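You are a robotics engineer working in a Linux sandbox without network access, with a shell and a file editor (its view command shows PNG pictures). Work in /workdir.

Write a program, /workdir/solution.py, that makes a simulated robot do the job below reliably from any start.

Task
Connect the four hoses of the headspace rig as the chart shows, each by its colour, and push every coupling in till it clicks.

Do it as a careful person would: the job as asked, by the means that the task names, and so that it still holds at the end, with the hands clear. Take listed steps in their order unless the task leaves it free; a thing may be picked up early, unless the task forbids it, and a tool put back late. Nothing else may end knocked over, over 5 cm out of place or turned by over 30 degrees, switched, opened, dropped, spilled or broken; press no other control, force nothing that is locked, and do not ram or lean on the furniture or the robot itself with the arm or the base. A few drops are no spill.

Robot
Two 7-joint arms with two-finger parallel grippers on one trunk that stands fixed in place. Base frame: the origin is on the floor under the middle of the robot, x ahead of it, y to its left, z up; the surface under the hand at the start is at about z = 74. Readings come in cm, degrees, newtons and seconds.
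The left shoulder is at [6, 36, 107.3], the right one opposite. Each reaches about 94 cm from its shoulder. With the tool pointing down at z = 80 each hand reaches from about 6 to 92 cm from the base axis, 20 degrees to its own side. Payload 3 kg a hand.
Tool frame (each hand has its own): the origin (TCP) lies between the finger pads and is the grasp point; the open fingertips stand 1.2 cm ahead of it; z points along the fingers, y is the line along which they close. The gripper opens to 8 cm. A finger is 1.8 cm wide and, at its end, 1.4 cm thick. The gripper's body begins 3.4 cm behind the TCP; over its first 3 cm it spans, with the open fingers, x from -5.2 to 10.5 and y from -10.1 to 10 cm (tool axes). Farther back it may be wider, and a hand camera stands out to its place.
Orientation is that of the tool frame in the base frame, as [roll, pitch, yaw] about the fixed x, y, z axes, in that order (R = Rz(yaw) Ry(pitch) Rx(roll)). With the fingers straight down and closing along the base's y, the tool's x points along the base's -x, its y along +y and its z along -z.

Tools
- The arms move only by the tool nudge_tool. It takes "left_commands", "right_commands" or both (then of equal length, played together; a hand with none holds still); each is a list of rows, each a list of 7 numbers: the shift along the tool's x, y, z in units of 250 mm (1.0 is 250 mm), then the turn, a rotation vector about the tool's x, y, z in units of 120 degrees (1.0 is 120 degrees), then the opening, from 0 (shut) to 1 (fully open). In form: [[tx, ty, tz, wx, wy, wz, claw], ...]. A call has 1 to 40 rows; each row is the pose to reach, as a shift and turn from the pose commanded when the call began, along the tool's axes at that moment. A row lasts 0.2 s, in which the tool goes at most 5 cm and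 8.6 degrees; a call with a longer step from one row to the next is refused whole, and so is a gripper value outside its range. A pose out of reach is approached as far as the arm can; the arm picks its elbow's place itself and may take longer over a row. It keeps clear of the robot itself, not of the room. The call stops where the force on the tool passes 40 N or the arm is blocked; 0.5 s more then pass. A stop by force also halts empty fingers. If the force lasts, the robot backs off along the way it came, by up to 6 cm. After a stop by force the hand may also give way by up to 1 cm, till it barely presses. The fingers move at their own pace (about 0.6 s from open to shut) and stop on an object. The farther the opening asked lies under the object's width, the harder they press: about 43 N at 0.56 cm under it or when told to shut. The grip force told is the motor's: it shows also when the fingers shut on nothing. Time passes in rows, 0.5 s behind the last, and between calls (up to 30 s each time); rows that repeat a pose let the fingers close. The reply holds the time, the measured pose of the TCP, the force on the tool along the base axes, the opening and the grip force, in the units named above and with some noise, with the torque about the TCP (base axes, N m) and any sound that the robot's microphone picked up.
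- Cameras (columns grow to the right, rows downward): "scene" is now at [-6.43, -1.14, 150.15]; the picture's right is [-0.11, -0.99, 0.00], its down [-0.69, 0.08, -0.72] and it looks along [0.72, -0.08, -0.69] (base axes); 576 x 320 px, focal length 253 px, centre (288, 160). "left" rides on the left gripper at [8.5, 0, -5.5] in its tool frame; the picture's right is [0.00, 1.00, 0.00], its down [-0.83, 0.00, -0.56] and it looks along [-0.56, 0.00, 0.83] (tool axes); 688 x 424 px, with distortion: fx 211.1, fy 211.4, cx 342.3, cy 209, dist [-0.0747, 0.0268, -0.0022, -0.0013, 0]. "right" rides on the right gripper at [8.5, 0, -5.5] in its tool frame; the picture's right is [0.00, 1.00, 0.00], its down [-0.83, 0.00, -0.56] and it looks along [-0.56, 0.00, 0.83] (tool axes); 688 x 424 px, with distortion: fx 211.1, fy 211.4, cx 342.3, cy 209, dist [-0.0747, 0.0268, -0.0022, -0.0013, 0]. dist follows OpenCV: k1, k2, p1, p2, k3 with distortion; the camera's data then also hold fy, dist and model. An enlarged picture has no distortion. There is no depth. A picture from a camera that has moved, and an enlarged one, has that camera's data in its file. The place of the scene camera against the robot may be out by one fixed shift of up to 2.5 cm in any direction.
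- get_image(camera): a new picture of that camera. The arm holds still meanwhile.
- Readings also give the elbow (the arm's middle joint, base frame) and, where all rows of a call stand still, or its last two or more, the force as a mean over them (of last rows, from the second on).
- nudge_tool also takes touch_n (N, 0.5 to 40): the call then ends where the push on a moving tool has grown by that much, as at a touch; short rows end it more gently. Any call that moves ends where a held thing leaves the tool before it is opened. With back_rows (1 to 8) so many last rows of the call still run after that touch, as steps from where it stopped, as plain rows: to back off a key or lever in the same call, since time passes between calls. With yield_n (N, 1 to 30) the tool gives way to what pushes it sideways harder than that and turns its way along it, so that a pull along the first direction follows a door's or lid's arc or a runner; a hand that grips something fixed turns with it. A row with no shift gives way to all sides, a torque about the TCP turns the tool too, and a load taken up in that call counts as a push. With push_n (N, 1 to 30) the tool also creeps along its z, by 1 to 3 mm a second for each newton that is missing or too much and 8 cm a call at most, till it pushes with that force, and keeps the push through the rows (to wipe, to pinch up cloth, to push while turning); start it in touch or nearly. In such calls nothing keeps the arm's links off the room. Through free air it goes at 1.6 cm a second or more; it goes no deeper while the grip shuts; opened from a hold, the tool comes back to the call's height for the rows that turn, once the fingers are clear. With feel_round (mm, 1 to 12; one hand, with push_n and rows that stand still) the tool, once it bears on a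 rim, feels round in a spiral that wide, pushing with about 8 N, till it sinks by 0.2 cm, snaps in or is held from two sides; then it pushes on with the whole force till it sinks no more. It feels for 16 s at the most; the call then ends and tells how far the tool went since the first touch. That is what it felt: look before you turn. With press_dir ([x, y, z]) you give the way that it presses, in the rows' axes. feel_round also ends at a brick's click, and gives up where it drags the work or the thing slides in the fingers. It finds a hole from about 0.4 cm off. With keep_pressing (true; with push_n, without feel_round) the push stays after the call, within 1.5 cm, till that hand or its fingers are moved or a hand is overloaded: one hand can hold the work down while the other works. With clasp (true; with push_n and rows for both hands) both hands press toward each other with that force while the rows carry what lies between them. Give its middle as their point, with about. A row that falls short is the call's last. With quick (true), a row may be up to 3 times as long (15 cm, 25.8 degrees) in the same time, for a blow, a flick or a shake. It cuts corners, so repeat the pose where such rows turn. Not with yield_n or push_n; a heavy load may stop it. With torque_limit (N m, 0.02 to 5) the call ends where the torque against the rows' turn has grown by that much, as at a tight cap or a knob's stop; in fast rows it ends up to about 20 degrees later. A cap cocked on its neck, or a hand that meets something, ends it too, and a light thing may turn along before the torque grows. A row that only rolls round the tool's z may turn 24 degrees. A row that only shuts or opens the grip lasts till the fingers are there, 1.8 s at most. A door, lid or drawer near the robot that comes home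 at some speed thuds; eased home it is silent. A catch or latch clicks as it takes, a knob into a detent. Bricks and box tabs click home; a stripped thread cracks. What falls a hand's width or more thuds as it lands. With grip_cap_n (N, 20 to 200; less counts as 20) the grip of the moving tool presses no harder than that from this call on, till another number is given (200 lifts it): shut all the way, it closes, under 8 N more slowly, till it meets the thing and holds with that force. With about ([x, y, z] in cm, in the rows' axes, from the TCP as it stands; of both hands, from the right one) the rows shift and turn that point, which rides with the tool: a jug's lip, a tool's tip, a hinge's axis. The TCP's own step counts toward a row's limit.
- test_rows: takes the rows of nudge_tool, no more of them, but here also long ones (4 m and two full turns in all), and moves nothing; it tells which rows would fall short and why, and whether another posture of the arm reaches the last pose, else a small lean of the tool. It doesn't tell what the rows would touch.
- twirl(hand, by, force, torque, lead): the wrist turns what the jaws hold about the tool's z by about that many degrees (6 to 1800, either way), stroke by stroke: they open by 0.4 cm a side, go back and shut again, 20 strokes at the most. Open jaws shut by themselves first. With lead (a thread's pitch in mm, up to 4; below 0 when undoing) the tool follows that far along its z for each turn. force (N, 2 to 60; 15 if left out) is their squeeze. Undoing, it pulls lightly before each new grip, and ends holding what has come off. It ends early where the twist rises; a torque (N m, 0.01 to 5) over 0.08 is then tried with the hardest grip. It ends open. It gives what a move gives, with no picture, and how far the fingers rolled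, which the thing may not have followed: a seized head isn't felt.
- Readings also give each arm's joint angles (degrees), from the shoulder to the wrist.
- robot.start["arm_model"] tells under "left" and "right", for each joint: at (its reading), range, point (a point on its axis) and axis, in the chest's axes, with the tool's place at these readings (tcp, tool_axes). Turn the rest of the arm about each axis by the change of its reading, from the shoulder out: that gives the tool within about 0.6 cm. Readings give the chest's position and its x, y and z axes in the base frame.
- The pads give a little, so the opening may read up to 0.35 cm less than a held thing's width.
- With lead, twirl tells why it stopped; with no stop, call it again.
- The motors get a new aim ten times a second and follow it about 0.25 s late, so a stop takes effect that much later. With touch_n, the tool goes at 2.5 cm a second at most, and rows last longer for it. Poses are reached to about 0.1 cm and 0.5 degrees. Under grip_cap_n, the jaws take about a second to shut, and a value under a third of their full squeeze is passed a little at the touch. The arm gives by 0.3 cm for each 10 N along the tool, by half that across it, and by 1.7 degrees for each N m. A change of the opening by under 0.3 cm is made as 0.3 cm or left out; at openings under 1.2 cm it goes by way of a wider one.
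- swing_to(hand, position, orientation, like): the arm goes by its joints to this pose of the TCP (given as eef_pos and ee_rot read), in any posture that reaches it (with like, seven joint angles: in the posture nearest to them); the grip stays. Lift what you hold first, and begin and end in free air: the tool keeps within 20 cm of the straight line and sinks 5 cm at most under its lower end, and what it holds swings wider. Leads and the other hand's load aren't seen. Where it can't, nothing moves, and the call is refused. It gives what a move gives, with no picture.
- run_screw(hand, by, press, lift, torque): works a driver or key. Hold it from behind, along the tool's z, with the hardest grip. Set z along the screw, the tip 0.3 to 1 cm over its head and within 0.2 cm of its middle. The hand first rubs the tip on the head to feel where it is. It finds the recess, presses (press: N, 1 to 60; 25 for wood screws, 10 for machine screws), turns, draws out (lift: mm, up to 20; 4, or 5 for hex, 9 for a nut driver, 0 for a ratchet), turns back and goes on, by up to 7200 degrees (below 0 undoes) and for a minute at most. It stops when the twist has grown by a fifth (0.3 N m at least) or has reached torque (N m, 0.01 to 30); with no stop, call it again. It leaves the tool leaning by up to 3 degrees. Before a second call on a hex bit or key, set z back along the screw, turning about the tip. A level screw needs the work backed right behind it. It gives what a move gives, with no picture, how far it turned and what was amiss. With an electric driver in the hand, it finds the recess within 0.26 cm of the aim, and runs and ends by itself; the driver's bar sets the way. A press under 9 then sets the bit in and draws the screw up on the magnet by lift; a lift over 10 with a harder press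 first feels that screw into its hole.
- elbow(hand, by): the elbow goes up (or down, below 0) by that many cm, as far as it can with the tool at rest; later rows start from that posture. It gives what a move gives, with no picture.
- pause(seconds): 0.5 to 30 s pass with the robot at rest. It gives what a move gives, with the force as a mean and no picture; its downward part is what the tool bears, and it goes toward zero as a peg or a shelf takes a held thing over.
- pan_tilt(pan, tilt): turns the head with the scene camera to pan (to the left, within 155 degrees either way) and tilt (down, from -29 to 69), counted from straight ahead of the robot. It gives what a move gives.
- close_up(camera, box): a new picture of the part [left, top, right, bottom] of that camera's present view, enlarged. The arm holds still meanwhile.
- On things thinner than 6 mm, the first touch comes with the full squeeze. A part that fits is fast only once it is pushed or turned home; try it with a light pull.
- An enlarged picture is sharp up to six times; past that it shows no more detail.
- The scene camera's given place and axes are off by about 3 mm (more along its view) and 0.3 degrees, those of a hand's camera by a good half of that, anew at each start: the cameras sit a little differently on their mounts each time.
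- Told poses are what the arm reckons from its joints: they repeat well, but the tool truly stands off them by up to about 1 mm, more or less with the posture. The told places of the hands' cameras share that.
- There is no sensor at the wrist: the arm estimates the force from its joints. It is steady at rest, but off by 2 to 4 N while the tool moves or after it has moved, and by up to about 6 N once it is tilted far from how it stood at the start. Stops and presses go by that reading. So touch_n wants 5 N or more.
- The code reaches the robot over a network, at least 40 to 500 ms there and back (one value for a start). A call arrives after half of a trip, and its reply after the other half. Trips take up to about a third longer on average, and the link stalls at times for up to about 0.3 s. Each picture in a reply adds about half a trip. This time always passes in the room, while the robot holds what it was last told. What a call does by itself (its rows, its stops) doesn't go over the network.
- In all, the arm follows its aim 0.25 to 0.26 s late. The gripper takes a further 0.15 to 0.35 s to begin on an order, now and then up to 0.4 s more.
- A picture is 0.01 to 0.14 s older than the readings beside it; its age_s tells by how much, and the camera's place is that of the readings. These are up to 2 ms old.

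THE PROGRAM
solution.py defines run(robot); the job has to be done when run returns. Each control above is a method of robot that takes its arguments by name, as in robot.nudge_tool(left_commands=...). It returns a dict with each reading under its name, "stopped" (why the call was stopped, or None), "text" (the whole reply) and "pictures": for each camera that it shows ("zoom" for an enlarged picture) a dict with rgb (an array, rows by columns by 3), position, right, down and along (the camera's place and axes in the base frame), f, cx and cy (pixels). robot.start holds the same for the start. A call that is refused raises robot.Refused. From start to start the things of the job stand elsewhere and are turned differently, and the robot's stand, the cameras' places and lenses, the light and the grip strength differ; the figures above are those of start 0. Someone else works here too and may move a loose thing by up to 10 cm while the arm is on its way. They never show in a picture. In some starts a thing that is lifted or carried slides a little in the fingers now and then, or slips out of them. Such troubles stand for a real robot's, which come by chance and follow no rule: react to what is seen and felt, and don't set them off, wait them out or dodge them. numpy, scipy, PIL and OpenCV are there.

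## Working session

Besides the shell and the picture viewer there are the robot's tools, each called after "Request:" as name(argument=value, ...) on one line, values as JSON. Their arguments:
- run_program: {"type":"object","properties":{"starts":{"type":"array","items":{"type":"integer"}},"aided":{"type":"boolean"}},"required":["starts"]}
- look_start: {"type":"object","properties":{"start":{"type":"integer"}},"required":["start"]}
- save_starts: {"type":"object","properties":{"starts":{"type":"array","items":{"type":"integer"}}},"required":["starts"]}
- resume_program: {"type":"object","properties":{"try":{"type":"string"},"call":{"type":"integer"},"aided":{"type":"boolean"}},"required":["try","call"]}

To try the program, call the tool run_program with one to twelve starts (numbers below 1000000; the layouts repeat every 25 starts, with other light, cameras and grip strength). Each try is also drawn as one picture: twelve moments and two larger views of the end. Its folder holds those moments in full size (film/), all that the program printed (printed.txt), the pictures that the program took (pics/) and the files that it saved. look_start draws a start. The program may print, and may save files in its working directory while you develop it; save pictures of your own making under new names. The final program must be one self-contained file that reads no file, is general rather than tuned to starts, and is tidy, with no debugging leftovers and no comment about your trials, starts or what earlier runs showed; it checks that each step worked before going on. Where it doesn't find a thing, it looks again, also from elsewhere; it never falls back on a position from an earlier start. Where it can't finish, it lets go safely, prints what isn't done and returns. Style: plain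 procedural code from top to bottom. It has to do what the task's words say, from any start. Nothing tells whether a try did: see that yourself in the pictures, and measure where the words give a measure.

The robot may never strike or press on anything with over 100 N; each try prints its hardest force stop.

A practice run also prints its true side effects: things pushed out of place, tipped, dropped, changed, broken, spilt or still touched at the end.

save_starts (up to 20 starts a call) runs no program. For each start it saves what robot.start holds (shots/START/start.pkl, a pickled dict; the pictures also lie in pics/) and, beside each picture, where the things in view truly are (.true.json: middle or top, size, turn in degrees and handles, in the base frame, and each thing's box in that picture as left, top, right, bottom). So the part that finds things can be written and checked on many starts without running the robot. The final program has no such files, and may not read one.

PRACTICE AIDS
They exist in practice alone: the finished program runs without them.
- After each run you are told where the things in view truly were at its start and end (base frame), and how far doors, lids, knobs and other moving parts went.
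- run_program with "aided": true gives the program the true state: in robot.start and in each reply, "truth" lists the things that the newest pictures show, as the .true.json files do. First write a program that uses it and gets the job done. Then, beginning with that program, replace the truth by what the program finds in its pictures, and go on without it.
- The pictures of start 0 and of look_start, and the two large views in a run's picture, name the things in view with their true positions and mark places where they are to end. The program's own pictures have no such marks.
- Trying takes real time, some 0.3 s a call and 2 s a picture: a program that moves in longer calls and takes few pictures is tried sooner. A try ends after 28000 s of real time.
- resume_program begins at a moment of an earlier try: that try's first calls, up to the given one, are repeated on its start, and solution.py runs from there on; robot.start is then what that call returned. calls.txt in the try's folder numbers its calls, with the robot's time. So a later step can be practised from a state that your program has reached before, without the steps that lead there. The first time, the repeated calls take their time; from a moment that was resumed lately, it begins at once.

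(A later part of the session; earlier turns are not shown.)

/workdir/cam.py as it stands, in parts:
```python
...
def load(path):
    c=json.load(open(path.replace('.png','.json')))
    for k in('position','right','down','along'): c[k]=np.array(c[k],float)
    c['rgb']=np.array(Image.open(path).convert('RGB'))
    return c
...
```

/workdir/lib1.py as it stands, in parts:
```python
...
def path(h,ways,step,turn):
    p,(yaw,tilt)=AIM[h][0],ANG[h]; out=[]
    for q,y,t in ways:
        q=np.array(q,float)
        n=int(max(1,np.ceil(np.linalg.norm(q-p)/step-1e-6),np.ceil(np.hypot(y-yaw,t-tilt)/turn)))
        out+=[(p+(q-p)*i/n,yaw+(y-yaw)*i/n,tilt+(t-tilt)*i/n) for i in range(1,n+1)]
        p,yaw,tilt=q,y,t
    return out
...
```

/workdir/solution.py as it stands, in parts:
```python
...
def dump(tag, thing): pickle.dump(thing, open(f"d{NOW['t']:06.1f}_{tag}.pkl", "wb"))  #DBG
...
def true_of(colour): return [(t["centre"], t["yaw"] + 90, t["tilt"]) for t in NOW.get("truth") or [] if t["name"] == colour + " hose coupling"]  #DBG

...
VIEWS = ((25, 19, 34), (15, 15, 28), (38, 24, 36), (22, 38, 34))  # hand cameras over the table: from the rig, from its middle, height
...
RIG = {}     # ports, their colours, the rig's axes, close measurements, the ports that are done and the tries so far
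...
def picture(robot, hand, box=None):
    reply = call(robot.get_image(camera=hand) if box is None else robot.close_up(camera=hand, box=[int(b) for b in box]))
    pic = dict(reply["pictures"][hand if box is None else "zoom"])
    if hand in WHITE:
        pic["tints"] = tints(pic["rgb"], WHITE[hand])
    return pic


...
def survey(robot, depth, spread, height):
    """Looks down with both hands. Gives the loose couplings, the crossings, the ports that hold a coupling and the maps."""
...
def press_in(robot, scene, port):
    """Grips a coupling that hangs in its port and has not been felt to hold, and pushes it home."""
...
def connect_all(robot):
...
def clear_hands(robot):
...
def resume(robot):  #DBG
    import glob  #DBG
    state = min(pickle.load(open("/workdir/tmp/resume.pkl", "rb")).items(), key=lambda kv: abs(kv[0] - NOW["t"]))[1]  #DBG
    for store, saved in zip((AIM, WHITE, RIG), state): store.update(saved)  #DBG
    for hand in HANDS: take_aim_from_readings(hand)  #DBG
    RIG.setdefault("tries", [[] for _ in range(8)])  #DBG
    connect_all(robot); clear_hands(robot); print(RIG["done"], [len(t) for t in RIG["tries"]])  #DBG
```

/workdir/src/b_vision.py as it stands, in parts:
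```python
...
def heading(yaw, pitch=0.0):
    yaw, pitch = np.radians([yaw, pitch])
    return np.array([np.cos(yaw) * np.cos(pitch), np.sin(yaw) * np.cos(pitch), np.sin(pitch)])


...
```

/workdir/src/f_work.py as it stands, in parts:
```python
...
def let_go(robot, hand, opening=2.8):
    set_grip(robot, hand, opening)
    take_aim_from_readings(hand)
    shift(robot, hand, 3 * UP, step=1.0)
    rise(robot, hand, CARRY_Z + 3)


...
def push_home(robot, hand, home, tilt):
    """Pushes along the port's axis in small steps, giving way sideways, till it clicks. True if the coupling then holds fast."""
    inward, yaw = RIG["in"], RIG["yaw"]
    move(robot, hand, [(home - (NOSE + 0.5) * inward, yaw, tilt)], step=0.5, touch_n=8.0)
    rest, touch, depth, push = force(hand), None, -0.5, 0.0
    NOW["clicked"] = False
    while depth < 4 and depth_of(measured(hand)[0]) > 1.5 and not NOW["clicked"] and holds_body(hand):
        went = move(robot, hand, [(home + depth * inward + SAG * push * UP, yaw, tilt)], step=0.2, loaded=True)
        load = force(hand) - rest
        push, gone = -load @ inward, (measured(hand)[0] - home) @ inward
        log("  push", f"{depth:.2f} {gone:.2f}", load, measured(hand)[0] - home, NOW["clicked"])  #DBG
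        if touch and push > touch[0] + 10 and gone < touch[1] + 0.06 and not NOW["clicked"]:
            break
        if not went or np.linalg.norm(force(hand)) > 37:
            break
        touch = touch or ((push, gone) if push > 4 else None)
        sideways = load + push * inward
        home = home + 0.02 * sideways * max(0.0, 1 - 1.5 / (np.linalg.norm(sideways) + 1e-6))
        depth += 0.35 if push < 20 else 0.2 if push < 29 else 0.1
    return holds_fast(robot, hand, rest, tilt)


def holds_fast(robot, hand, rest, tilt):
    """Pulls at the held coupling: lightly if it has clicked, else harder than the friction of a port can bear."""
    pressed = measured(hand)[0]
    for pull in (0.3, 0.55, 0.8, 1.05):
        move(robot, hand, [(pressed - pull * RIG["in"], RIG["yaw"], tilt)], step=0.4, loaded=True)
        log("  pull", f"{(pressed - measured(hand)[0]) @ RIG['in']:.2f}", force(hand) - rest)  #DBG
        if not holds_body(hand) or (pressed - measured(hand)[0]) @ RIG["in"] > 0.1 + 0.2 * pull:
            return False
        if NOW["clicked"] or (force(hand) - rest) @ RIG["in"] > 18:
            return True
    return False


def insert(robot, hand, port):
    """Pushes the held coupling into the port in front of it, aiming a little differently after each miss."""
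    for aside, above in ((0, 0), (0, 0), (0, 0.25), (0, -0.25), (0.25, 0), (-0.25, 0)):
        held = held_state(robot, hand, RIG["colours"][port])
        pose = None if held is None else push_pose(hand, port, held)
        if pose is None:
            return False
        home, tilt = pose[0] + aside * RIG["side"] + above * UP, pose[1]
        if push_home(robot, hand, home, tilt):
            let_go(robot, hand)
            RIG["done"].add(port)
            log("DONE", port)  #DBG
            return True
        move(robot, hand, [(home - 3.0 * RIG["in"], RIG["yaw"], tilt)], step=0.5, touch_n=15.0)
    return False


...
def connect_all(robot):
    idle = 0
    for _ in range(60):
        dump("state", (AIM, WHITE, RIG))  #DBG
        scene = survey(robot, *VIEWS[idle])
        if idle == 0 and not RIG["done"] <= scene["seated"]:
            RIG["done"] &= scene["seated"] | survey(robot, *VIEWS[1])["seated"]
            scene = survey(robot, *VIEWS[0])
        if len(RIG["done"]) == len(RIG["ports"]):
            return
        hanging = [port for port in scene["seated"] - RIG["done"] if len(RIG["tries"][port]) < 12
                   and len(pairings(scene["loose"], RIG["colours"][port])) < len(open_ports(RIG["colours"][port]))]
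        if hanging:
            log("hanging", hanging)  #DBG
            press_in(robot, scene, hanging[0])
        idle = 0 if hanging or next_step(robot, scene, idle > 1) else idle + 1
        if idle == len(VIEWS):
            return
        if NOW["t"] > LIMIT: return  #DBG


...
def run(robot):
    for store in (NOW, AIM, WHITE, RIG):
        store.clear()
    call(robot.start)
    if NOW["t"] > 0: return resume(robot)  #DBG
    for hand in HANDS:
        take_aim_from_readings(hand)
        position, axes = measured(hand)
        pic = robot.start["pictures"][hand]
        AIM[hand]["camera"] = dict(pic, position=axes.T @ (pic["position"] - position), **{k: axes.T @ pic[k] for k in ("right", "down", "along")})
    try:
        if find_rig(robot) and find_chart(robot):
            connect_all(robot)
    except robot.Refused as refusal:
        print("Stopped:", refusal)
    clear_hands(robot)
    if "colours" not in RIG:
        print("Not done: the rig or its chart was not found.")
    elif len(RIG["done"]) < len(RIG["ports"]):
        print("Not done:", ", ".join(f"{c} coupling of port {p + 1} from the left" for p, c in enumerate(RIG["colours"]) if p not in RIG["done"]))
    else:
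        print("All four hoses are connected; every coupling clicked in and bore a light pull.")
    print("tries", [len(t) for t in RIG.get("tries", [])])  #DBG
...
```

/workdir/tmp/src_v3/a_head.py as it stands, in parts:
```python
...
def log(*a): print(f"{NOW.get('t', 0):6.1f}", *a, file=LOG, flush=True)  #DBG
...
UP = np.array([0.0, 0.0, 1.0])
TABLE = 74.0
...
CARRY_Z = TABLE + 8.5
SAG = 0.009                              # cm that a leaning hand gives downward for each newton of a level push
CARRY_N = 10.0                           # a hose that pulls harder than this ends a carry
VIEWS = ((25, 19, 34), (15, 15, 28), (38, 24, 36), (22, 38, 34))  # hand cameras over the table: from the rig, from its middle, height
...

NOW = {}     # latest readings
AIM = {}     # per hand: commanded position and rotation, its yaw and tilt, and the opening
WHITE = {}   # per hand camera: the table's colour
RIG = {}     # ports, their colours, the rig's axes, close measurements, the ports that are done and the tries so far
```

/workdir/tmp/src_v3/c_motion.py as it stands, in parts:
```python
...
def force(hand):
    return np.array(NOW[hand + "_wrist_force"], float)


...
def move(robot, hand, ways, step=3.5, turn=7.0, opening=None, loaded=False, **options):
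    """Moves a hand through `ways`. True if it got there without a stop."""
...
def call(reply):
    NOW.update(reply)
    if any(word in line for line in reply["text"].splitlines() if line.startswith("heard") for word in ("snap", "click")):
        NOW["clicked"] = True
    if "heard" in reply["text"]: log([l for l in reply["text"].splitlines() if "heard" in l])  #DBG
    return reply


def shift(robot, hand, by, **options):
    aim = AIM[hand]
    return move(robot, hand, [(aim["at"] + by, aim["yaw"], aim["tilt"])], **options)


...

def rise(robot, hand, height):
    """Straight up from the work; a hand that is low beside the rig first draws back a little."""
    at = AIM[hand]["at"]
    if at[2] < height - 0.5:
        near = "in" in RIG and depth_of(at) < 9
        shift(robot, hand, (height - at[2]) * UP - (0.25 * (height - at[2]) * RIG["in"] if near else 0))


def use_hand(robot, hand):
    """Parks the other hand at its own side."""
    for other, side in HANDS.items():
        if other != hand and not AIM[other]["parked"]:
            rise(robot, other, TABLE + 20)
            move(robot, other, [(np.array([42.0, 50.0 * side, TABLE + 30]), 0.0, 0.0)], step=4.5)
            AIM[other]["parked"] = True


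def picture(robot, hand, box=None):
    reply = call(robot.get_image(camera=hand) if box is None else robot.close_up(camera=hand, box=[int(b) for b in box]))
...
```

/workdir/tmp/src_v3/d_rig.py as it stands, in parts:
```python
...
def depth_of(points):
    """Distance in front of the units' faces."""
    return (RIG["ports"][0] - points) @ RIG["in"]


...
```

```bash
cd /workdir && ./brief.sh runs/019_start85 runs/019_start79 runs/019_start81 runs/019_start107; grep -n -B12 -A12 "STOP" runs/019_start85/log.txt | cut -c1-260 | head -150
```

```text
== runs/019_start85
16.0 p0[plug(1.1,y1,f-0.3,6.5)] p2[plug(1.1,y-0,f1.1,10.0)] >2plug1.1 r ab0.84z75.2 w1.41 H(0.9,-0.4,-1|0.60) o0.20 F19c pull0.01 DONE 
82.4 p0[plug(1.1,y-51,f1.1,10.0)] >0plug1.1 l ab0.84z74.73 w1.41 H(1.4,-1.0,1|0.61) o0.41 F20c pull0.02 DONE 
142.5 p7[plug(1.1,y-34,f6.4,10.0)] >7plug1.1 r ab0.84z75.09 w1.41 H(0.9,-0.5,4|0.68) o1.00 F24c pull0.01 DONE 
192.8 p5[plug(1.1,y9,f9.0,10.0)] >5plug1.1 r ab0.86z75.11 w1.41 H(0.8,-0.5,0|0.66) o0.65 F22c pull-0.08 DONE 
238.8 p6[plug(1.1,y-36,f6.3,10.0)] >6plug1.1 r ab0.86z75.2 w1.41 H(0.9,-0.5,1|0.66) o0.73 F23c pull0.01 DONE 
296.4 p4[plug(1.1,y53,f9.0,10.0)] >4plug1.1 r ab0.84z75.14 w1.41 H(1.0,-0.6,0|0.67) o0.42 F21c pull-0.06 DONE 
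343.7 p3[plug(1.1,y-19,f-0.4,6.5)] p1[plug(1.1,y-18,f2.1,10.0)] >1plug1.1 l ab0.86z74.76 w1.41 H(1.2,-0.9,1|0.53) o0.52 F19c pull-0.07 DONE 
395.3 p3[plug(1.1,y-20,f-0.4,6.5)] >3plug1.1 l ab0.86z74.73 w1.41 STOP:touch lay STOP:touch STOP:stopped in row 2 (left hand): the force on the tool passed i STOP:stopped in row 3 (left hand): the force on the tool passed i 
439.0 SHORT STOP:stopped in row 4 (left hand): the force on the tool passed i p3[lift(5.0,y-39,f5.1,5.0)] >3lift5.0 SHORT 
455.0 p3[plug(1.3,y-33,f2.9,9.0)] >3plug1.3 l ab0.86z74.8 w1.44 H(1.8,-0.8,2|0.51) o0.25 F18c pull0.01 DONE 
499.2 
== runs/019_start79
17.8 p0[plug(1.1,y-11,f3.7,10.0)] >0plug1.1 l ab0.84z74.68 w1.41 H(1.3,-1.1,0|0.60) o0.10 F24c pull-0.03 DONE 
73.7 p2[plug(0.8,y-48,f0.2,10.0)] >2plug0.8 r ab0.81z74.87 w1.98 
110.4 p2[plug(0.8,y-54,f0.2,6.5)] >2plug0.8 r ab0.81z74.95 w1.98 
143.3 p2[lift(-0.8,y-30,f0.4,5.4)] >2lift-0.8 ab0.89z74.98 w1.41 lay 
192.8 p2[plug(1.1,y-8,f-0.3,4.5)] >2plug1.1 l ab0.84z74.84 STOP:touch w1.41 H(1.4,-1.2,3|0.62) o0.72 F20c pull-0.01 DONE 
244.6 p5[plug(1.1,y29,f6.2,10.0)] >5plug1.1 r ab0.84z74.8 w1.41 H(1.4,-0.9,0|0.64) o0.51 F22c pull0.01 DONE 
293.3 p7[plug(1.1,y-16,f9.0,10.0)] >7plug1.1 r ab0.84z74.79 w1.41 H(1.0,-0.9,0|0.68) o1.11 o0.88 F32c pull0.02 DONE 
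344.8 p6[plug(1.1,y-38,f6.2,10.0)] >6plug1.1 r ab0.86z74.82 w1.41 H(1.1,-0.9,1|0.65) o1.01 F16c pull0.02 DONE 
407.8 p4[plug(1.1,y78,f-0.3,6.5)] >4plug1.1 r ab0.84z75.44 w1.41 H(0.8,-0.8,-3|0.64) o0.43 F22c pull-0.03 DONE 
465.8 p3[plug(1.1,y7,f0.6,10.0)] >3plug1.1 l ab0.86z74.56 w1.41 H(1.4,-1.1,1|0.60) o0.70 F17c pull0.01 DONE 
516.5 p1[plug(1.1,y59,f6.0,10.0)] >1plug1.1 l ab0.86z74.44 w1.41 H(1.3,-1.1,0|0.60) o0.31 F23c pull-0.03 DONE 
565.4 
== runs/019_start81
16.8 p0[plug(1.1,y-2,f4.6,10.0)] >0plug1.1 r ab0.84z74.55 w1.4 H(1.4,-1.0,0|0.62) o0.46 F26c pull0.01 DONE 
83.2 p2[plug(0.8,y-82,f0.5,10.0)] >2plug0.8 r ab0.84z74.5 w1.43 H(1.0,-0.9,-7|0.61) o-0.09 F21c pull-0.03 DONE 
140.1 p5[plug(1.1,y21,f6.1,10.0)] >5plug1.1 r ab0.86z74.58 w1.4 H(1.4,-1.1,0|0.69) o0.63 F18c pull-0.04 DONE 
189.4 p7[plug(1.1,y-39,f9.0,10.0)] >7plug1.1 r ab0.84z74.56 w1.4 H(1.4,-1.1,1|0.67) o0.71 F16c pull0.01 DONE 
237.0 p6[plug(1.1,y15,f6.1,10.0)] >6plug1.1 r ab0.86z74.65 w1.4 H(1.4,-1.2,1|0.67) o0.64 F23c pull-0.08 DONE 
296.0 p4[plug(1.1,y63,f9.0,10.0)] >4plug1.1 r ab0.86z74.65 w1.4 H(1.4,-1.1,1|0.69) o0.67 F34c pull0.02 DONE 
347.4 p3[plug(0.8,y22,f0.1,10.0)] >3plug0.8 r ab0.90z74.58 w1.4 STOP:touch lay STOP:touch STOP:touch 
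397.1 p3[lift(8.0,y-8,f1.2,8.1)] >3lift8.0 w0.35 draw10.0 lay 
444.6 p1[plug(1.1,y42,f0.2,10.0)] >1plug1.1 l ab0.86z74.46 w1.4 H(1.3,-1.2,1|0.61) o0.84 F29c pull-0.04 DONE 
492.3 p3[plug(1.1,y-51,f4.2,9.0)] >3plug1.1 r ab0.86z74.56 w1.4 H(1.5,-1.2,1|0.65) o0.53 F24c pull0.02 DONE 
539.2 
== runs/019_start107
20.8 p0[plug(1.1,y2,f3.6,10.0)] >0plug1.1 l ab0.86z74.56 w1.41 H(1.5,-1.2,1|0.62) o0.50 F23c pull0.02 DONE 
89.4 p2[lift(8.0,y-88,f0.4,4.5)] >2lift8.0 w0.33 lay 
140.6 p2[plug(1.1,y-34,f-0.3,6.5)] >2plug1.1 l ab0.86z74.59 STOP:touch w1.41 draw3.0 H(1.4,-1.5,-1|0.61) o0.37 F21c pull-0.06 DONE 
201.4 p5[plug(1.1,y-27,f6.2,10.0)] >5plug1.1 r ab0.84z74.78 w1.41 H(1.0,-0.8,4|0.60) o1.19 o0.96 F18c pull0.00 DONE 
257.5 p7[plug(1.1,y-58,f9.0,10.0)] >7plug1.1 r ab0.84z74.8 w1.41 H(1.0,-0.9,1|0.64) o0.87 F21c pull-0.02 DONE 
314.3 p6[plug(1.1,y-25,f6.1,10.0)] >6plug1.1 r ab0.84z74.91 w1.41 H(1.2,-0.8,5|0.63) o1.08 F24c pull0.01 DONE 
381.2 p4[plug(1.1,y30,f0.5,10.0)] >4plug1.1 r ab0.86z74.7 w1.41 H(1.1,-0.8,1|0.64) o0.66 F32c pull0.01 DONE 
441.8 p3[lift(5.0,y-15,f0.6,5.5)] >3lift5.0 w0.41 lay 
483.9 p3[plug(1.1,y-4,f4.9,10.0)] >3plug1.1 r ab0.84z74.81 w1.41 H(1.2,-0.9,1|0.63) o0.76 F22c pull0.01 DONE 
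537.3 
543.6 p1[plug(1.1,y58,f-0.3,6.5)] >1plug1.1 l ab0.86z74.49 w1.44 H(1.6,-0.9,-5|0.53) o-0.21 F23c pull0.01 DONE 
600.8 
154- 395.3   seats left [1.   1.   1.   0.   1.   1.   0.89 0.85]
155- 395.3   seats right [1.   1.   1.   0.   1.   1.   1.   0.96]
156- 395.3 survey g(68,11,-15)0.8/1.0 under ['bg', 'ry'] seated {0, 1, 2, 4, 5, 6, 7}
157- 395.3 order ['g3'] [1, 1, 1, 0, 1, 1, 1, 1]
158- 401.3 inspect green [ 68.37  10.82  74.75 -20.28   0.11] [([74.3, 19.7, 78.2], -1.0, 89), ([68.1, 10.8, 74.8], -13.0, 90)]
159- 401.3 options port 3 plug(1.1,y-20,f-0.4,6.5) lift(4.0,y-9,f0.5,5.6) lift(7.0,y-16,f2.9,5.2)
160- 401.3 try port 3 plug 1.1 [67.38 11.18 75.6 ] -20
161- 401.3 hand left True
162- 406.0 port left 3 [76.59 -1.53 78.1 ] [76.3  -1.53 78.18]
163- 409.0   sight [ 68.51  10.88  74.73 -13.84   1.2 ] 0.86 0.15
164- 409.0 above [ 68.51  10.88  74.73 -13.84   1.2 ] 0.86
165- 414.8 grip 1.41 [67.42 11.33 75.63] [-0.1 -0.7  1.5]
166: 420.3 STOP left stopped in row 7 (left hand): the force on the tool changed by as much as was asked; the commanded pose now lies on the row's line, as far along as the tool got [67.62  7.46 82.4 ] aim [70.65 -1.37 79.08] F [ 1.1  2.7 -1.4]
167- 420.3 lay aside [61.25 -1.7  74.  ] -0.5583087584698498
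168: 423.5 STOP left stopped in row 4 (left hand): the force on the tool changed by as much as was asked; the commanded pose now lies on the row's line, as far along as the tool got [65.28  4.34 82.51] aim [61.25 -1.7  77.5 ] F [ 2.1  4.3 -2.3]
169: 435.1 STOP left stopped in row 2 (left hand): the force on the tool passed its limit at 50 N (the readings are from after the stop); the commanded pose is now the measured one [65.65  5.53 88.38] aim [65.28  4.16 92.  ] F [  3.1   2.6 -10.4]
170: 436.8 STOP left stopped in row 3 (left hand): the force on the tool passed its limit at 44 N (the readings are from after the stop); the commanded pose is now the measured one [63.57  8.23 90.23] aim [ 58.81  14.77 101.14] F [  6.6  -2.1 -12.5]
171- 439.0   seats left [1.   0.96 0.93 0.   1.   0.93 0.89 0.85]
172- 439.0   seats right [0.11 1.   1.   0.   1.   1.   1.   0.96]
173- 439.0 survey g(67,4,-51)1.0/1.0 under ['ry'] seated {0, 1, 2, 4, 5, 6, 7}
174- 439.0 order ['g3'] [1, 1, 1, 1, 1, 1, 1, 1]
175- 443.8 SHORT left [63.64  8.28 90.94] [63.57  8.23 92.  ] [0.64 0.4  0.21] 
176: 445.1 STOP left stopped in row 4 (left hand): the force on the tool passed its limit at 48 N (the readings are from after the stop); the commanded pose is now the measured one [66.94  6.14 91.84] aim [71.02  3.45 96.14] F [  0.8   1.  -11.6]
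177- 445.1 inspect green [ 68.22   3.62  74.75 -62.46  -0.17] [([74.3, 19.7, 78.3], 0.0, 87), ([67.7, 3.4, 75.5], -55.0, 58)]
178- 445.1 options port 3 lift(5.0,y-39,f5.1,5.0) lift(8.0,y-49,f6.3,4.5) drag(12.0,y95,f7.4,3.8)
179- 445.1 try port 3 lift 5.0 [66.23  8.28 75.3 ] -39
180- 448.8 SHORT left [66.56  8.51 82.34] [66.23  8.28 81.3 ] [-2.    0.01 -0.42] 
181- 455.0   seats left [1.   1.   1.   0.   1.   0.96 0.89 0.81]
182- 455.0   seats right [1.   1.   1.   0.   1.   1.   1.   0.96]
183- 455.0 survey g(67,4,-44)1.0/1.0 under ['bg', 'ry'] seated {0, 1, 2, 4, 5, 6, 7}
184- 455.0 order ['g3'] [1, 1, 1, 2, 1, 1, 1, 1]
185- 460.9 inspect green [ 67.01   3.57  74.76 -43.44  -0.45] [([74.3, 19.7, 78.3], 0.0, 87), ([66.7, 3.4, 74.8], -43.0, 90)]
186- 460.9 options port 3 plug(1.3,y-33,f2.9,9.0) lift(4.0,y-43,f1.3,4.6) lift(0.8,y-18,f2.7,4.4)
187- 460.9 try port 3 plug 1.3 [66.02  4.4  75.6 ] -33
188- 460.9 hand left True
```

View /workdir/runs/019_start85/film.png

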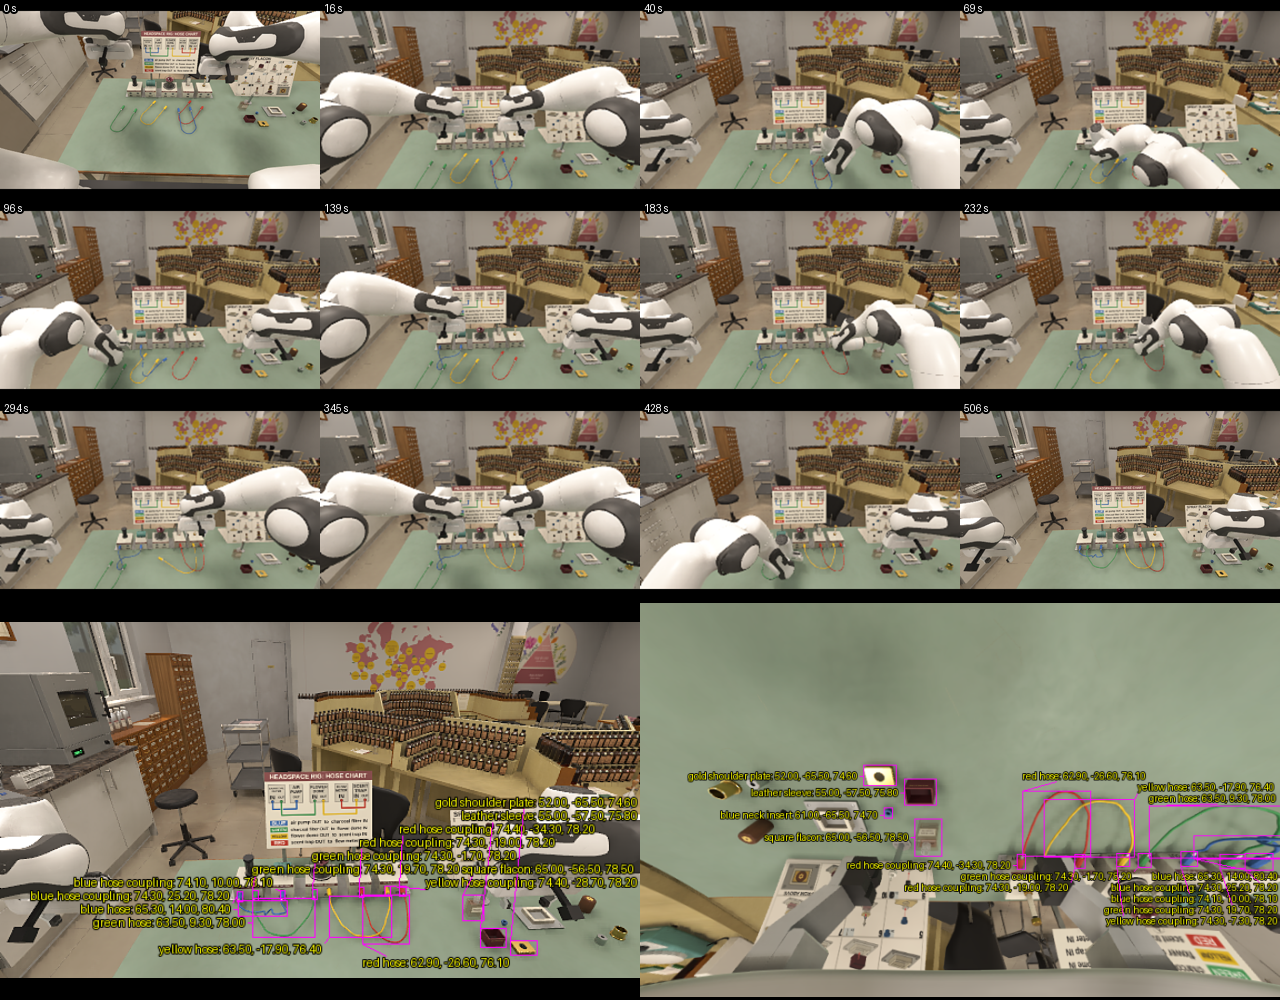

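```bash
cd /workdir && cat showpk.py; ls runs/019_start85 | grep -E "04[0-9][0-9]\.|0395" ; ls runs/019_start85/film runs/019_start85/pics | head -40; grep -E " 4[0-4][0-9]\.[0-9] s" runs/019_start85/calls.txt | tr '\n' ';'
```

```text
import sys,pickle,cv2,numpy as np
T=[]
for f in sys.argv[1:]:
    k=0
    if ':' in f: f,k=f.split(':'); k=int(k)
    a=pickle.load(open(f,'rb'))[k]['rgb'][::-1,::-1,::-1].copy()
    cv2.putText(a,f.split('/')[-1][1:14],(3,20),0,0.6,(255,255,255),2); T.append(a)
n=3 if len(T)>4 else 2
while len(T)%n and len(T)>1: T.append(T[0]*0)
cv2.imwrite('tmp/m.png',np.vstack([np.hstack(T[i:i+n]) for i in range(0,len(T),n)]))
d0395.3_survey_left.pkl
d0395.3_survey_right.pkl
d0401.3_inspect_left.pkl
d0433.2_state.pkl
d0439.0_survey_left.pkl
d0439.0_survey_right.pkl
d0445.1_inspect_left.pkl
d0448.8_state.pkl
d0455.0_survey_left.pkl
d0455.0_survey_right.pkl
d0460.9_inspect_left.pkl
d0479.5_held_left.pkl
d0492.9_state.pkl
d0499.2_survey_left.pkl
d0499.2_survey_right.pkl
map0395.3_s.jpg
map0401.3_i.jpg
map0439.0_s.jpg
map0445.1_i.jpg
map0455.0_s.jpg
map0460.9_i.jpg
map0499.2_s.jpg
runs/019_start85/film:
00_0s.png
01_16s.png
02_40s.png
03_69s.png
04_96s.png
05_139s.png
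06_183s.png
07_232s.png
08_294s.png
09_345s.png
10_428s.png
11_506s.png

runs/019_start85/pics:
000_left.json
000_left.png
000_right.json
000_right.png
000_scene.json
000_scene.png
003_zoom.json
003_zoom.png
004_zoom.json
004_zoom.png
005_zoom.json
005_zoom.png
006_zoom.json
006_zoom.png
007_left.json
007_left.png
008_right.json
008_right.png
014_scene.json
014_scene.png
015_zoom.json
015_zoom.png
019_zoom.json
019_zoom.png
020_left.json
245 401.3 s nudge_tool;246 401.4 s close_up;247 401.7 s get_image;248 402.6 s test_rows;249 404.9 s nudge_tool;250 406.0 s pause;251 406.2 s close_up;252 409.0 s nudge_tool;253 409.2 s close_up;254 410.6 s nudge_tool;255 413.1 s nudge_tool;256 414.8 s nudge_tool;257 420.3 s nudge_tool;258 420.4 s test_rows;259 423.5 s nudge_tool;260 424.4 s nudge_tool;261 428.4 s nudge_tool;262 430.9 s nudge_tool;263 432.2 s nudge_tool;264 433.2 s nudge_tool;265 435.1 s nudge_tool;266 436.8 s nudge_tool;267 439.0 s nudge_tool;268 439.1 s close_up;269 439.4 s get_image;270 439.9 s close_up;271 440.2 s get_image;272 442.9 s nudge_tool;273 443.8 s nudge_tool;274 445.1 s nudge_tool;275 445.2 s close_up;276 445.5 s get_image;277 446.4 s test_rows;278 448.8 s nudge_tool;
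```

```bash
cd /workdir && R=runs/019_start85; python3 showpk.py $R/d0401.3_inspect_left.pkl:1 $R/d0439.0_survey_left.pkl:1 $R/d0439.0_survey_right.pkl:0 $R/d0445.1_inspect_left.pkl:1 $R/d0455.0_survey_left.pkl:0 $R/d0499.2_survey_left.pkl:0
```

```text
Traceback (most recent call last):
  File "/workdir/showpk.py", line 10, in <module>
    cv2.imwrite('tmp/m.png',np.vstack([np.hstack(T[i:i+n]) for i in range(0,len(T),n)]))
                                       ~~~~~~~~~^^^^^^^^^^
ValueError: all the input array dimensions except for the concatenation axis must match exactly, but along dimension 0, the array at index 0 has size 424 and the array at index 2 has size 420
```

View /workdir/tmp/m.png

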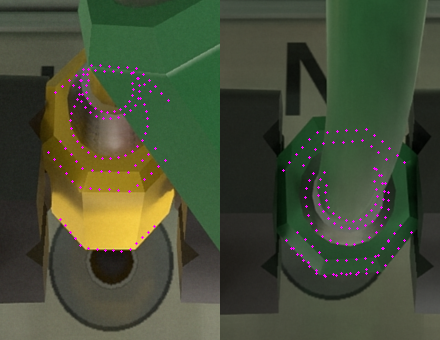

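```bash
cd /workdir && sed -i "s/\[::-1,::-1,::-1\].copy()/[::-1,::-1,::-1].copy(); a=cv2.resize(a,(688,424))/" showpk.py; R=runs/019_start85; python3 showpk.py $R/d0401.3_inspect_left.pkl:1 $R/d0439.0_survey_left.pkl:1 $R/d0439.0_survey_right.pkl:0 $R/d0445.1_inspect_left.pkl:1 $R/d0455.0_survey_left.pkl:0 $R/d0499.2_survey_left.pkl:0
```

```text
(no output)
```

View /workdir/tmp/m.png

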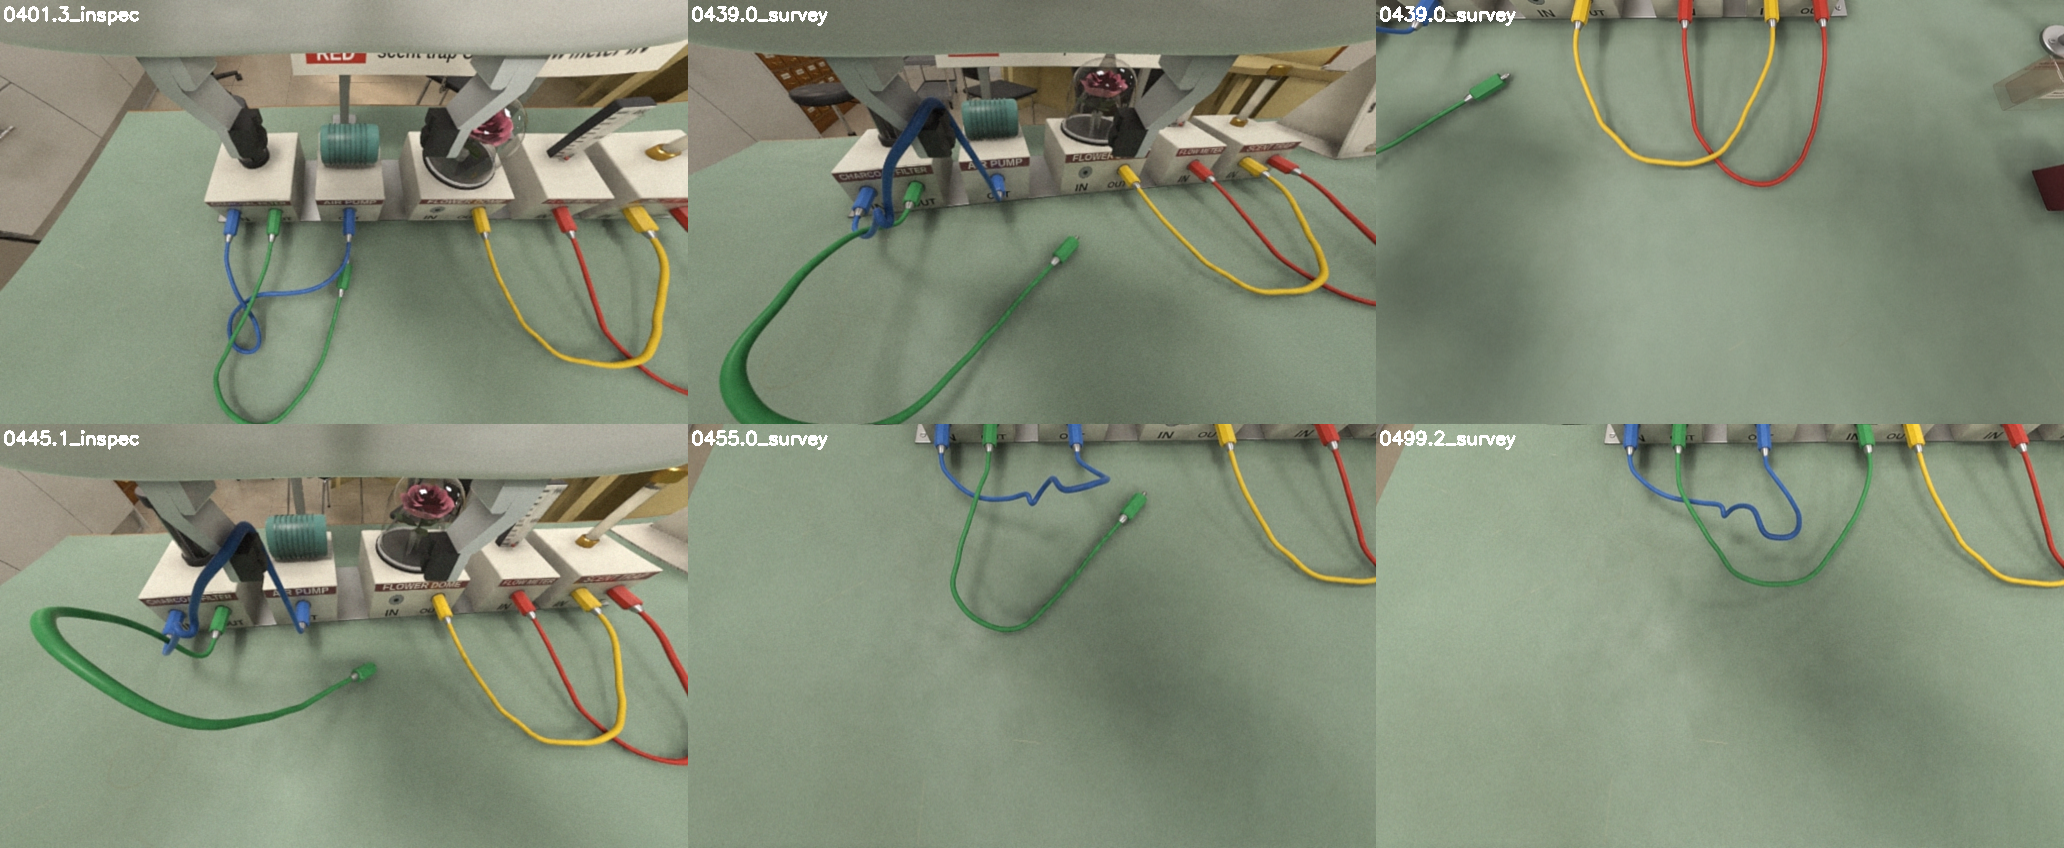

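```bash
cd /workdir && cat > mkresume.py <<'EOF'
import sys,glob,pickle,os
d={float(os.path.basename(f)[1:7]):pickle.load(open(f,'rb')) for f in glob.glob(sys.argv[1]+'/d*_state.pkl')}
pickle.dump(d,open('/workdir/tmp/resume.pkl','wb'))
calls=[l.split() for l in open(sys.argv[1]+'/calls.txt') if l[0].isdigit()]
for t in sorted(d):
    c=[x[0] for x in calls if abs(float(x[1])-t)<0.06]
    print(t,c,sorted(d[t][2]['done']))
EOF
python3 mkresume.py runs/019_start85
cp solution.py tmp/solution_keep.py
python3 - <<'EOF'
s=open('/workdir/solution.py').read()
s=s.replace("""    connect_all(robot); clear_hands(robot); print(RIG["done"]""","""    scene = survey(robot, *VIEWS[0]); print(true_of("blue")); RIG["done"].discard(2); press_in(robot, scene, 2); survey(robot, *VIEWS[0]); print(true_of("blue"))
    clear_hands(robot); print(RIG["done"]""")
open('/workdir/solution.py','w').write(s)
EOF
```

```text
10.8 ['11'] []
75.5 ['46'] [2]
136.8 ['77'] [0, 2]
187.4 ['109'] [0, 2, 7]
232.7 ['140'] [0, 2, 5, 7]
290.9 ['171'] [0, 2, 5, 6, 7]
337.6 ['202'] [0, 2, 4, 5, 6, 7]
388.7 ['236'] [0, 1, 2, 4, 5, 6, 7]
433.2 ['264'] [0, 1, 2, 4, 5, 6, 7]
448.8 ['278'] [0, 1, 2, 4, 5, 6, 7]
492.9 ['306'] [0, 1, 2, 3, 4, 5, 6, 7]
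```

Request:
resume_program(try="019_start85", call=306, aided=true)

```text
start 85: the program ran to its end; ended at 551 s after 47 calls; force stops 7, the hardest at 60 N; side effects: hs blue hose is still touched; picture: runs/020_start85/film.png
truly, at the start (base frame, cm): blue hose middle [51.2, -16.3, 74.6]; blue hose coupling middle [62.3, -11.1, 74.8], turned -88.0 degrees; blue hose coupling middle [63.8, -19.6, 74.8], turned -86.0 degrees; green hose middle [51.3, 28.2, 74.4]; green hose coupling middle [64.1, 29.4, 74.7], turned -107.0 degrees; green hose coupling middle [61.1, 19.8, 74.7], turned -107.0 degrees; yellow hose middle [57.1, 9.0, 74.4]; yellow hose coupling middle [69.8, 7.0, 74.7], turned -122.0 degrees; yellow hose coupling middle [64.5, -1.5, 74.7], turned -122.0 degrees; red hose middle [58.1, -17.0, 74.4]; red hose coupling middle [70.6, -19.8, 74.7], turned -126.0 degrees; red hose coupling middle [64.8, -28.0, 74.7], turned -124.0 degrees
truly, at the end (base frame, cm): blue hose middle [64.7, 16.4, 83.9]; blue hose coupling middle [74.3, 25.1, 78.2], turned 93.0 degrees; blue hose coupling middle [74.2, 10.1, 78.5], turned -91.0 degrees; green hose middle [64.8, 11.3, 81.0]; green hose coupling middle [74.3, 19.7, 78.3], turned -90.0 degrees; green hose coupling middle [74.3, -1.6, 78.2], turned -92.0 degrees; yellow hose middle [63.5, -17.9, 76.4]; yellow hose coupling middle [74.3, -7.3, 78.2], turned -91.0 degrees; yellow hose coupling middle [74.4, -28.7, 78.2], turned -91.0 degrees; red hose middle [62.9, -26.6, 76.1]; red hose coupling middle [74.3, -19.0, 78.2], turned -90.0 degrees; red hose coupling middle [74.4, -34.3, 78.2], turned -91.0 degrees; leather sleeve middle [55.0, -57.5, 75.8], turned -90.0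 degrees; gold shoulder plate middle [52.0, -65.5, 74.6], turned -90.0 degrees; square flacon middle [65.0, -56.5, 78.5], turned -90.0 degrees; blue neck insert middle [61.0, -65.5, 74.7], turned -90.0 degrees
[([74.3, 25.2, 78.2], 183.0, 90), ([74.1, 10.0, 78.1], 0.0, 93)]
[([74.3, 25.1, 78.2], 184.0, 90), ([74.3, 10.0, 78.4], 0.0, 84)]
{0, 1, 2, 3, 4, 5, 6, 7} [1, 1, 2, 3, 1, 1, 1, 1]
```

```bash
cd /workdir && cut -c1-230 runs/020_start85/log.txt; cp tmp/solution_keep.py solution.py
```

```text
 498.8   seats left [1.   1.   1.   1.   1.   0.96 0.93 0.81]
 498.8   seats right [1.   1.   1.   1.   1.   1.   1.   0.96]
 498.8 survey  under ['bg', 'ry'] seated {0, 1, 2, 3, 4, 5, 6, 7}
 510.6 grip 1.41 [73.32 10.13 78.91] [ 1.4 -3.   0.6]
 510.6 held [ 1.25  0.13 -0.85 -0.75  4.1 ] 0.41 w 1.41 tcp [73.32 10.13 78.91]
 510.6   overhang 0.88 depth 2.78
 512.9 STOP left stopped in row 2 (left hand): the force on the tool changed by as much as was asked; the commanded pose now lies on the row's line, as far along as the tool got [73.31 10.13 78.94] aim [72.14 10.23 79.17] F [ 0.3 
 514.0   push -0.50 -0.27 [10.4 -6.9 -5.1] [-0.27 -0.07 -0.01] False
 515.2   push -0.15 -0.27 [-4.  -1.9  1.5] [-0.27  0.02  0.08] False
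 516.3   push 0.20 -0.26 [-12.6  -0.5   2.7] [-0.26  0.02  0.08] False
 517.3   push 0.55 -0.04 [-18.7   0.9   3. ] [-0.04  0.    0.09] False
 518.4   push 0.90 -0.03 [-28.    2.1   3.2] [-0.04 -0.02  0.06] False
 519.5   push 1.10 -0.02 [-32.6   2.7   3.5] [-0.03 -0.05  0.02] False
 520.4   push 1.20 -0.02 [-34.5   1.5   2.9] [-0.03 -0.08 -0.03] False
 521.2   push 1.30 -0.02 [-37.6   2.1   3.5] [-0.03 -0.09 -0.06] False
 522.9   pull 0.02 [ 9.8 -3.7 -3.4]
 523.7   pull 0.10 [15.9 -4.6 -4.1]
 524.6   pull 0.34 [16.9 -4.6 -4.8]
 526.2 ['heard: pop']
 526.2 held [ 1.39  0.16 -0.89 -0.38  4.7 ] 0.41 w 1.41 tcp [70.6  10.38 79.17]
 526.2   overhang 0.60 depth 2.65
 530.9   push -0.50 -0.83 [-7.8 -3.9  0. ] [-0.83 -0.18 -0.18] False
 531.9   push -0.15 -0.72 [-14.5  -0.6   0.7] [-0.72 -0.16 -0.15] False
 533.0   push 0.20 -0.42 [-16.   -1.3  -1.5] [-0.42 -0.15 -0.12] False
 534.0 ['heard: snap']
 534.0   push 0.55 -0.21 [-18.6  -1.1   0.2] [-0.21 -0.14 -0.12] True
 535.4   pull 0.02 [ 6.7 -2.1 -1.6]
 539.8 DONE 2
 540.9 STOP left stopped in row 2 (left hand): the force on the tool passed its limit at 60 N (the readings are from after the stop); the commanded pose is now the measured one [73.   11.12 87.2 ] aim [70.99 10.31 92.  ] F [ 16.  
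 541.9 STOP left stopped in row 2 (left hand): the force on the tool passed its limit at 48 N (the readings are from after the stop); the commanded pose is now the measured one [72.94 11.98 87.85] aim [ 58.81  14.77 101.14] F [ 10
 544.4   seats left [1.   1.   0.89 0.96 1.   0.   0.   0.  ]
 544.4   seats right [1. 1. 1. 1. 1. 1. 1. 1.]
 544.4 survey  under ['ry'] seated {0, 1, 2, 3, 4, 5, 6, 7}
 547.0 STOP left stopped in row 2 (left hand): the force on the tool passed its limit at 56 N (the readings are from after the stop); the commanded pose is now the measured one [73.16 12.73 89.69] aim [71.36 12.11 94.  ] F [ 11.8 
 548.0 STOP left stopped in row 2 (left hand): the force on the tool passed its limit at 59 N (the readings are from after the stop); the commanded pose is now the measured one [72.17 15.16 90.07] aim [ 42.  50. 104.] F [ 12.9  -3
```

```bash
cd /workdir && grep STOP runs/020_start85/log.txt | sed 's/stopped in row.*measured one//' ; python3 - <<'EOF'
p='src/a_head.py'; s=open(p).read()
old='''NOW = {}     # latest readings
'''
new='''NOW = {}     # latest readings
HEARD = {}   # the sounds of couplings that latched ("snap") or let go ("pop") and have not been dealt with
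'''
assert old in s; s=s.replace(old,new)
old='''CARRY_N = 10.0 '''
new='''CLEAR_Z = TABLE + 26                     # no plugged hose reaches up to a finger this high
CARRY_N = 10.0 '''
assert old in s; s=s.replace(old,new)
open(p,'w').write(s)

p='src/c_motion.py'; s=open(p).read()
old='''    if any(word in line for line in reply["text"].splitlines() if line.startswith("heard") for word in ("snap", "click")):
        NOW["clicked"] = True
'''
new='''    sounds = " ".join(line for line in reply["text"].splitlines() if line.startswith("heard")).replace("click", "snap")
    HEARD.update({sound: True for sound in ("snap", "pop") if sound in sounds})
'''
assert old in s; s=s.replace(old,new)
a=s.index('def rise('); b=s.index('def use_hand')
s=s[:a]+'''def rise(robot, hand, height):
    """Up from the work, and a little back if it is near the rig. A hose that hangs on a finger is slackened and shed sideways."""
    side = 0
    for attempt in range(1, 13):
        at = AIM[hand]["at"]
        if at[2] > height - 0.5:
            return
        back = RIG["in"] * (depth_of(at) < 9) if "in" in RIG else 0
        shift(robot, hand, (height - at[2]) * (UP - 0.25 * back), step=1.0, touch_n=8.0)
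        if not NOW["stopped"]:
            return
        at, across = AIM[hand]["at"], heading(AIM[hand]["yaw"] + 90)
        side = (side or np.copysign(1, force(hand) @ across)) * (-1 if attempt % 4 == 0 else 1)
        log("HOOKED", at, force(hand), side)  #DBG
        shift(robot, hand, 6 * side * across + max(-5.0, CARRY_Z + 2 - at[2]) * UP, step=1.0, opening=8.0, touch_n=8.0)


'''+s[b:]
open(p,'w').write(s)

p='src/f_work.py'; s=open(p).read()
s=s.replace('''    shift(robot, hand, 3 * UP, step=1.0)
    rise(robot, hand, CARRY_Z + 3)
''','''    shift(robot, hand, 3 * UP, step=1.0)
    rise(robot, hand, CLEAR_Z)
''')
s=s.replace('''    NOW["clicked"] = False
''','''    HEARD.pop("snap", None)
''')
s=s.replace('not NOW["clicked"]','"snap" not in HEARD').replace('NOW["clicked"]','"snap" in HEARD')
s=s.replace('''@ RIG["in"] > 18:''','''@ RIG["in"] > 14:''')
old='''        move(robot, hand, [(home - 3.0 * RIG["in"], RIG["yaw"], tilt)], step=0.5, touch_n=15.0)
'''
assert old in s
s=s.replace(old,old+'''        HEARD.pop("pop", None)
''')
old='''        if idle == 0 and not RIG["done"] <= scene["seated"]:
'''
new='''        if HEARD.pop("pop", None) and RIG["done"] <= scene["seated"]:
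            RIG["done"].clear()
        if idle == 0 and not RIG["done"] <= scene["seated"]:
'''
assert old in s; s=s.replace(old,new)
s=s.replace("for store in (NOW, AIM, WHITE, RIG):","for store in (NOW, HEARD, AIM, WHITE, RIG):")
open(p,'w').write(s)
EOF
grep -n "rise(" src/*.py; ./build.sh; cat runs/020_start85/calls.txt | tail -22 | tr '\n' ';'
```

```text
 512.9 STOP left stopped in row 2 (left hand): the force on the tool changed by as much as was asked; the commanded pose now lies on the row's line, as far along as the tool got [73.31 10.13 78.94] aim [72.14 10.23 79.17] F [ 0.3 -2.3  0.6]
 540.9 STOP left  [73.   11.12 87.2 ] aim [70.99 10.31 92.  ] F [ 16.    0.1 -11.6]
 541.9 STOP left  [72.94 11.98 87.85] aim [ 58.81  14.77 101.14] F [ 10.1   0.1 -10.7]
 547.0 STOP left  [73.16 12.73 89.69] aim [71.36 12.11 94.  ] F [ 11.8   0.2 -10.7]
 548.0 STOP left  [72.17 15.16 90.07] aim [ 42.  50. 104.] F [ 12.9  -3.  -10.9]
src/c_motion.py:103:def rise(robot, hand, height):
src/c_motion.py:124:            rise(robot, other, TABLE + 20)
src/e_table.py:9:    rise(robot, hand, TABLE + 18)
src/f_work.py:77:    rise(robot, hand, CLEAR_Z)
1312 solution.py
332 524.6 s nudge_tool;333 526.2 s nudge_tool;334 526.4 s close_up;335 529.0 s nudge_tool;336 530.9 s nudge_tool;337 531.9 s nudge_tool;338 533.0 s nudge_tool;339 534.0 s nudge_tool;340 535.4 s nudge_tool;341 537.5 s nudge_tool;342 538.8 s nudge_tool;343 539.8 s nudge_tool;344 540.9 s nudge_tool;345 541.9 s nudge_tool;346 544.4 s nudge_tool;347 544.5 s close_up;348 544.8 s get_image;349 545.2 s close_up;350 545.5 s get_image;351 547.0 s nudge_tool;352 548.0 s nudge_tool;353 551.0 s nudge_tool;
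```

```bash
cd /workdir && python3 - <<'EOF'
s=open('/workdir/solution.py').read()
s=s.replace("""    connect_all(robot); clear_hands(robot); print(RIG["done"]""","""    AIM["left"]["opening"] = 2.8; rise(robot, "left", CLEAR_Z); picture(robot, "left"); survey(robot, *VIEWS[0]); print(true_of("blue"))
    clear_hands(robot); print(RIG["done"]""")
s=s.replace("""        log("HOOKED", at, force(hand), side)  #DBG""","""        log("HOOKED", at, force(hand), side); picture(robot, hand)""")
open('/workdir/solution.py','w').write(s)
EOF
```

```text
(no output)
```

Request:
resume_program(try="020_start85", call=343, aided=true)

```text
start 85: the program ran to its end; ended at 577 s after 22 calls; force stops 0; side effects: none; picture: runs/021_start85/film.png
truly, at the start (base frame, cm): blue hose middle [51.2, -16.3, 74.6]; blue hose coupling middle [62.3, -11.1, 74.8], turned -88.0 degrees; blue hose coupling middle [63.8, -19.6, 74.8], turned -86.0 degrees; green hose middle [51.3, 28.2, 74.4]; green hose coupling middle [64.1, 29.4, 74.7], turned -107.0 degrees; green hose coupling middle [61.1, 19.8, 74.7], turned -107.0 degrees; yellow hose middle [57.1, 9.0, 74.4]; yellow hose coupling middle [69.8, 7.0, 74.7], turned -122.0 degrees; yellow hose coupling middle [64.5, -1.5, 74.7], turned -122.0 degrees; red hose middle [58.1, -17.0, 74.4]; red hose coupling middle [70.6, -19.8, 74.7], turned -126.0 degrees; red hose coupling middle [64.8, -28.0, 74.7], turned -124.0 degrees
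truly, at the end (base frame, cm): blue hose middle [64.2, 16.3, 80.5]; blue hose coupling middle [74.3, 25.2, 78.2], turned 94.0 degrees; blue hose coupling middle [74.3, 10.1, 78.3], turned -92.0 degrees; green hose middle [63.6, 10.2, 78.0]; green hose coupling middle [74.3, 19.8, 78.3], turned -92.0 degrees; green hose coupling middle [74.3, -1.6, 78.2], turned -92.0 degrees; yellow hose middle [63.5, -17.9, 76.4]; yellow hose coupling middle [74.3, -7.3, 78.2], turned -91.0 degrees; yellow hose coupling middle [74.4, -28.7, 78.2], turned -91.0 degrees; red hose middle [62.9, -26.6, 76.1]; red hose coupling middle [74.3, -19.0, 78.2], turned -90.0 degrees; red hose coupling middle [74.4, -34.3, 78.2], turned -91.0 degrees; leather sleeve middle [55.0, -57.5, 75.8], turned -90.0 degrees; gold shoulder plate middle [52.0, -65.5, 74.6], turned -90.0 degrees; square flacon middle [65.0, -56.5, 78.5], turned -90.0 degrees; blue neck insert middle [61.0, -65.5, 74.7], turned -90.0 degrees
[([74.3, 25.2, 78.2], 184.0, 91), ([74.3, 10.1, 78.3], -2.0, 88)]
{0, 1, 2, 3, 4, 5, 6, 7} [1, 1, 1, 3, 1, 1, 1, 1]
```

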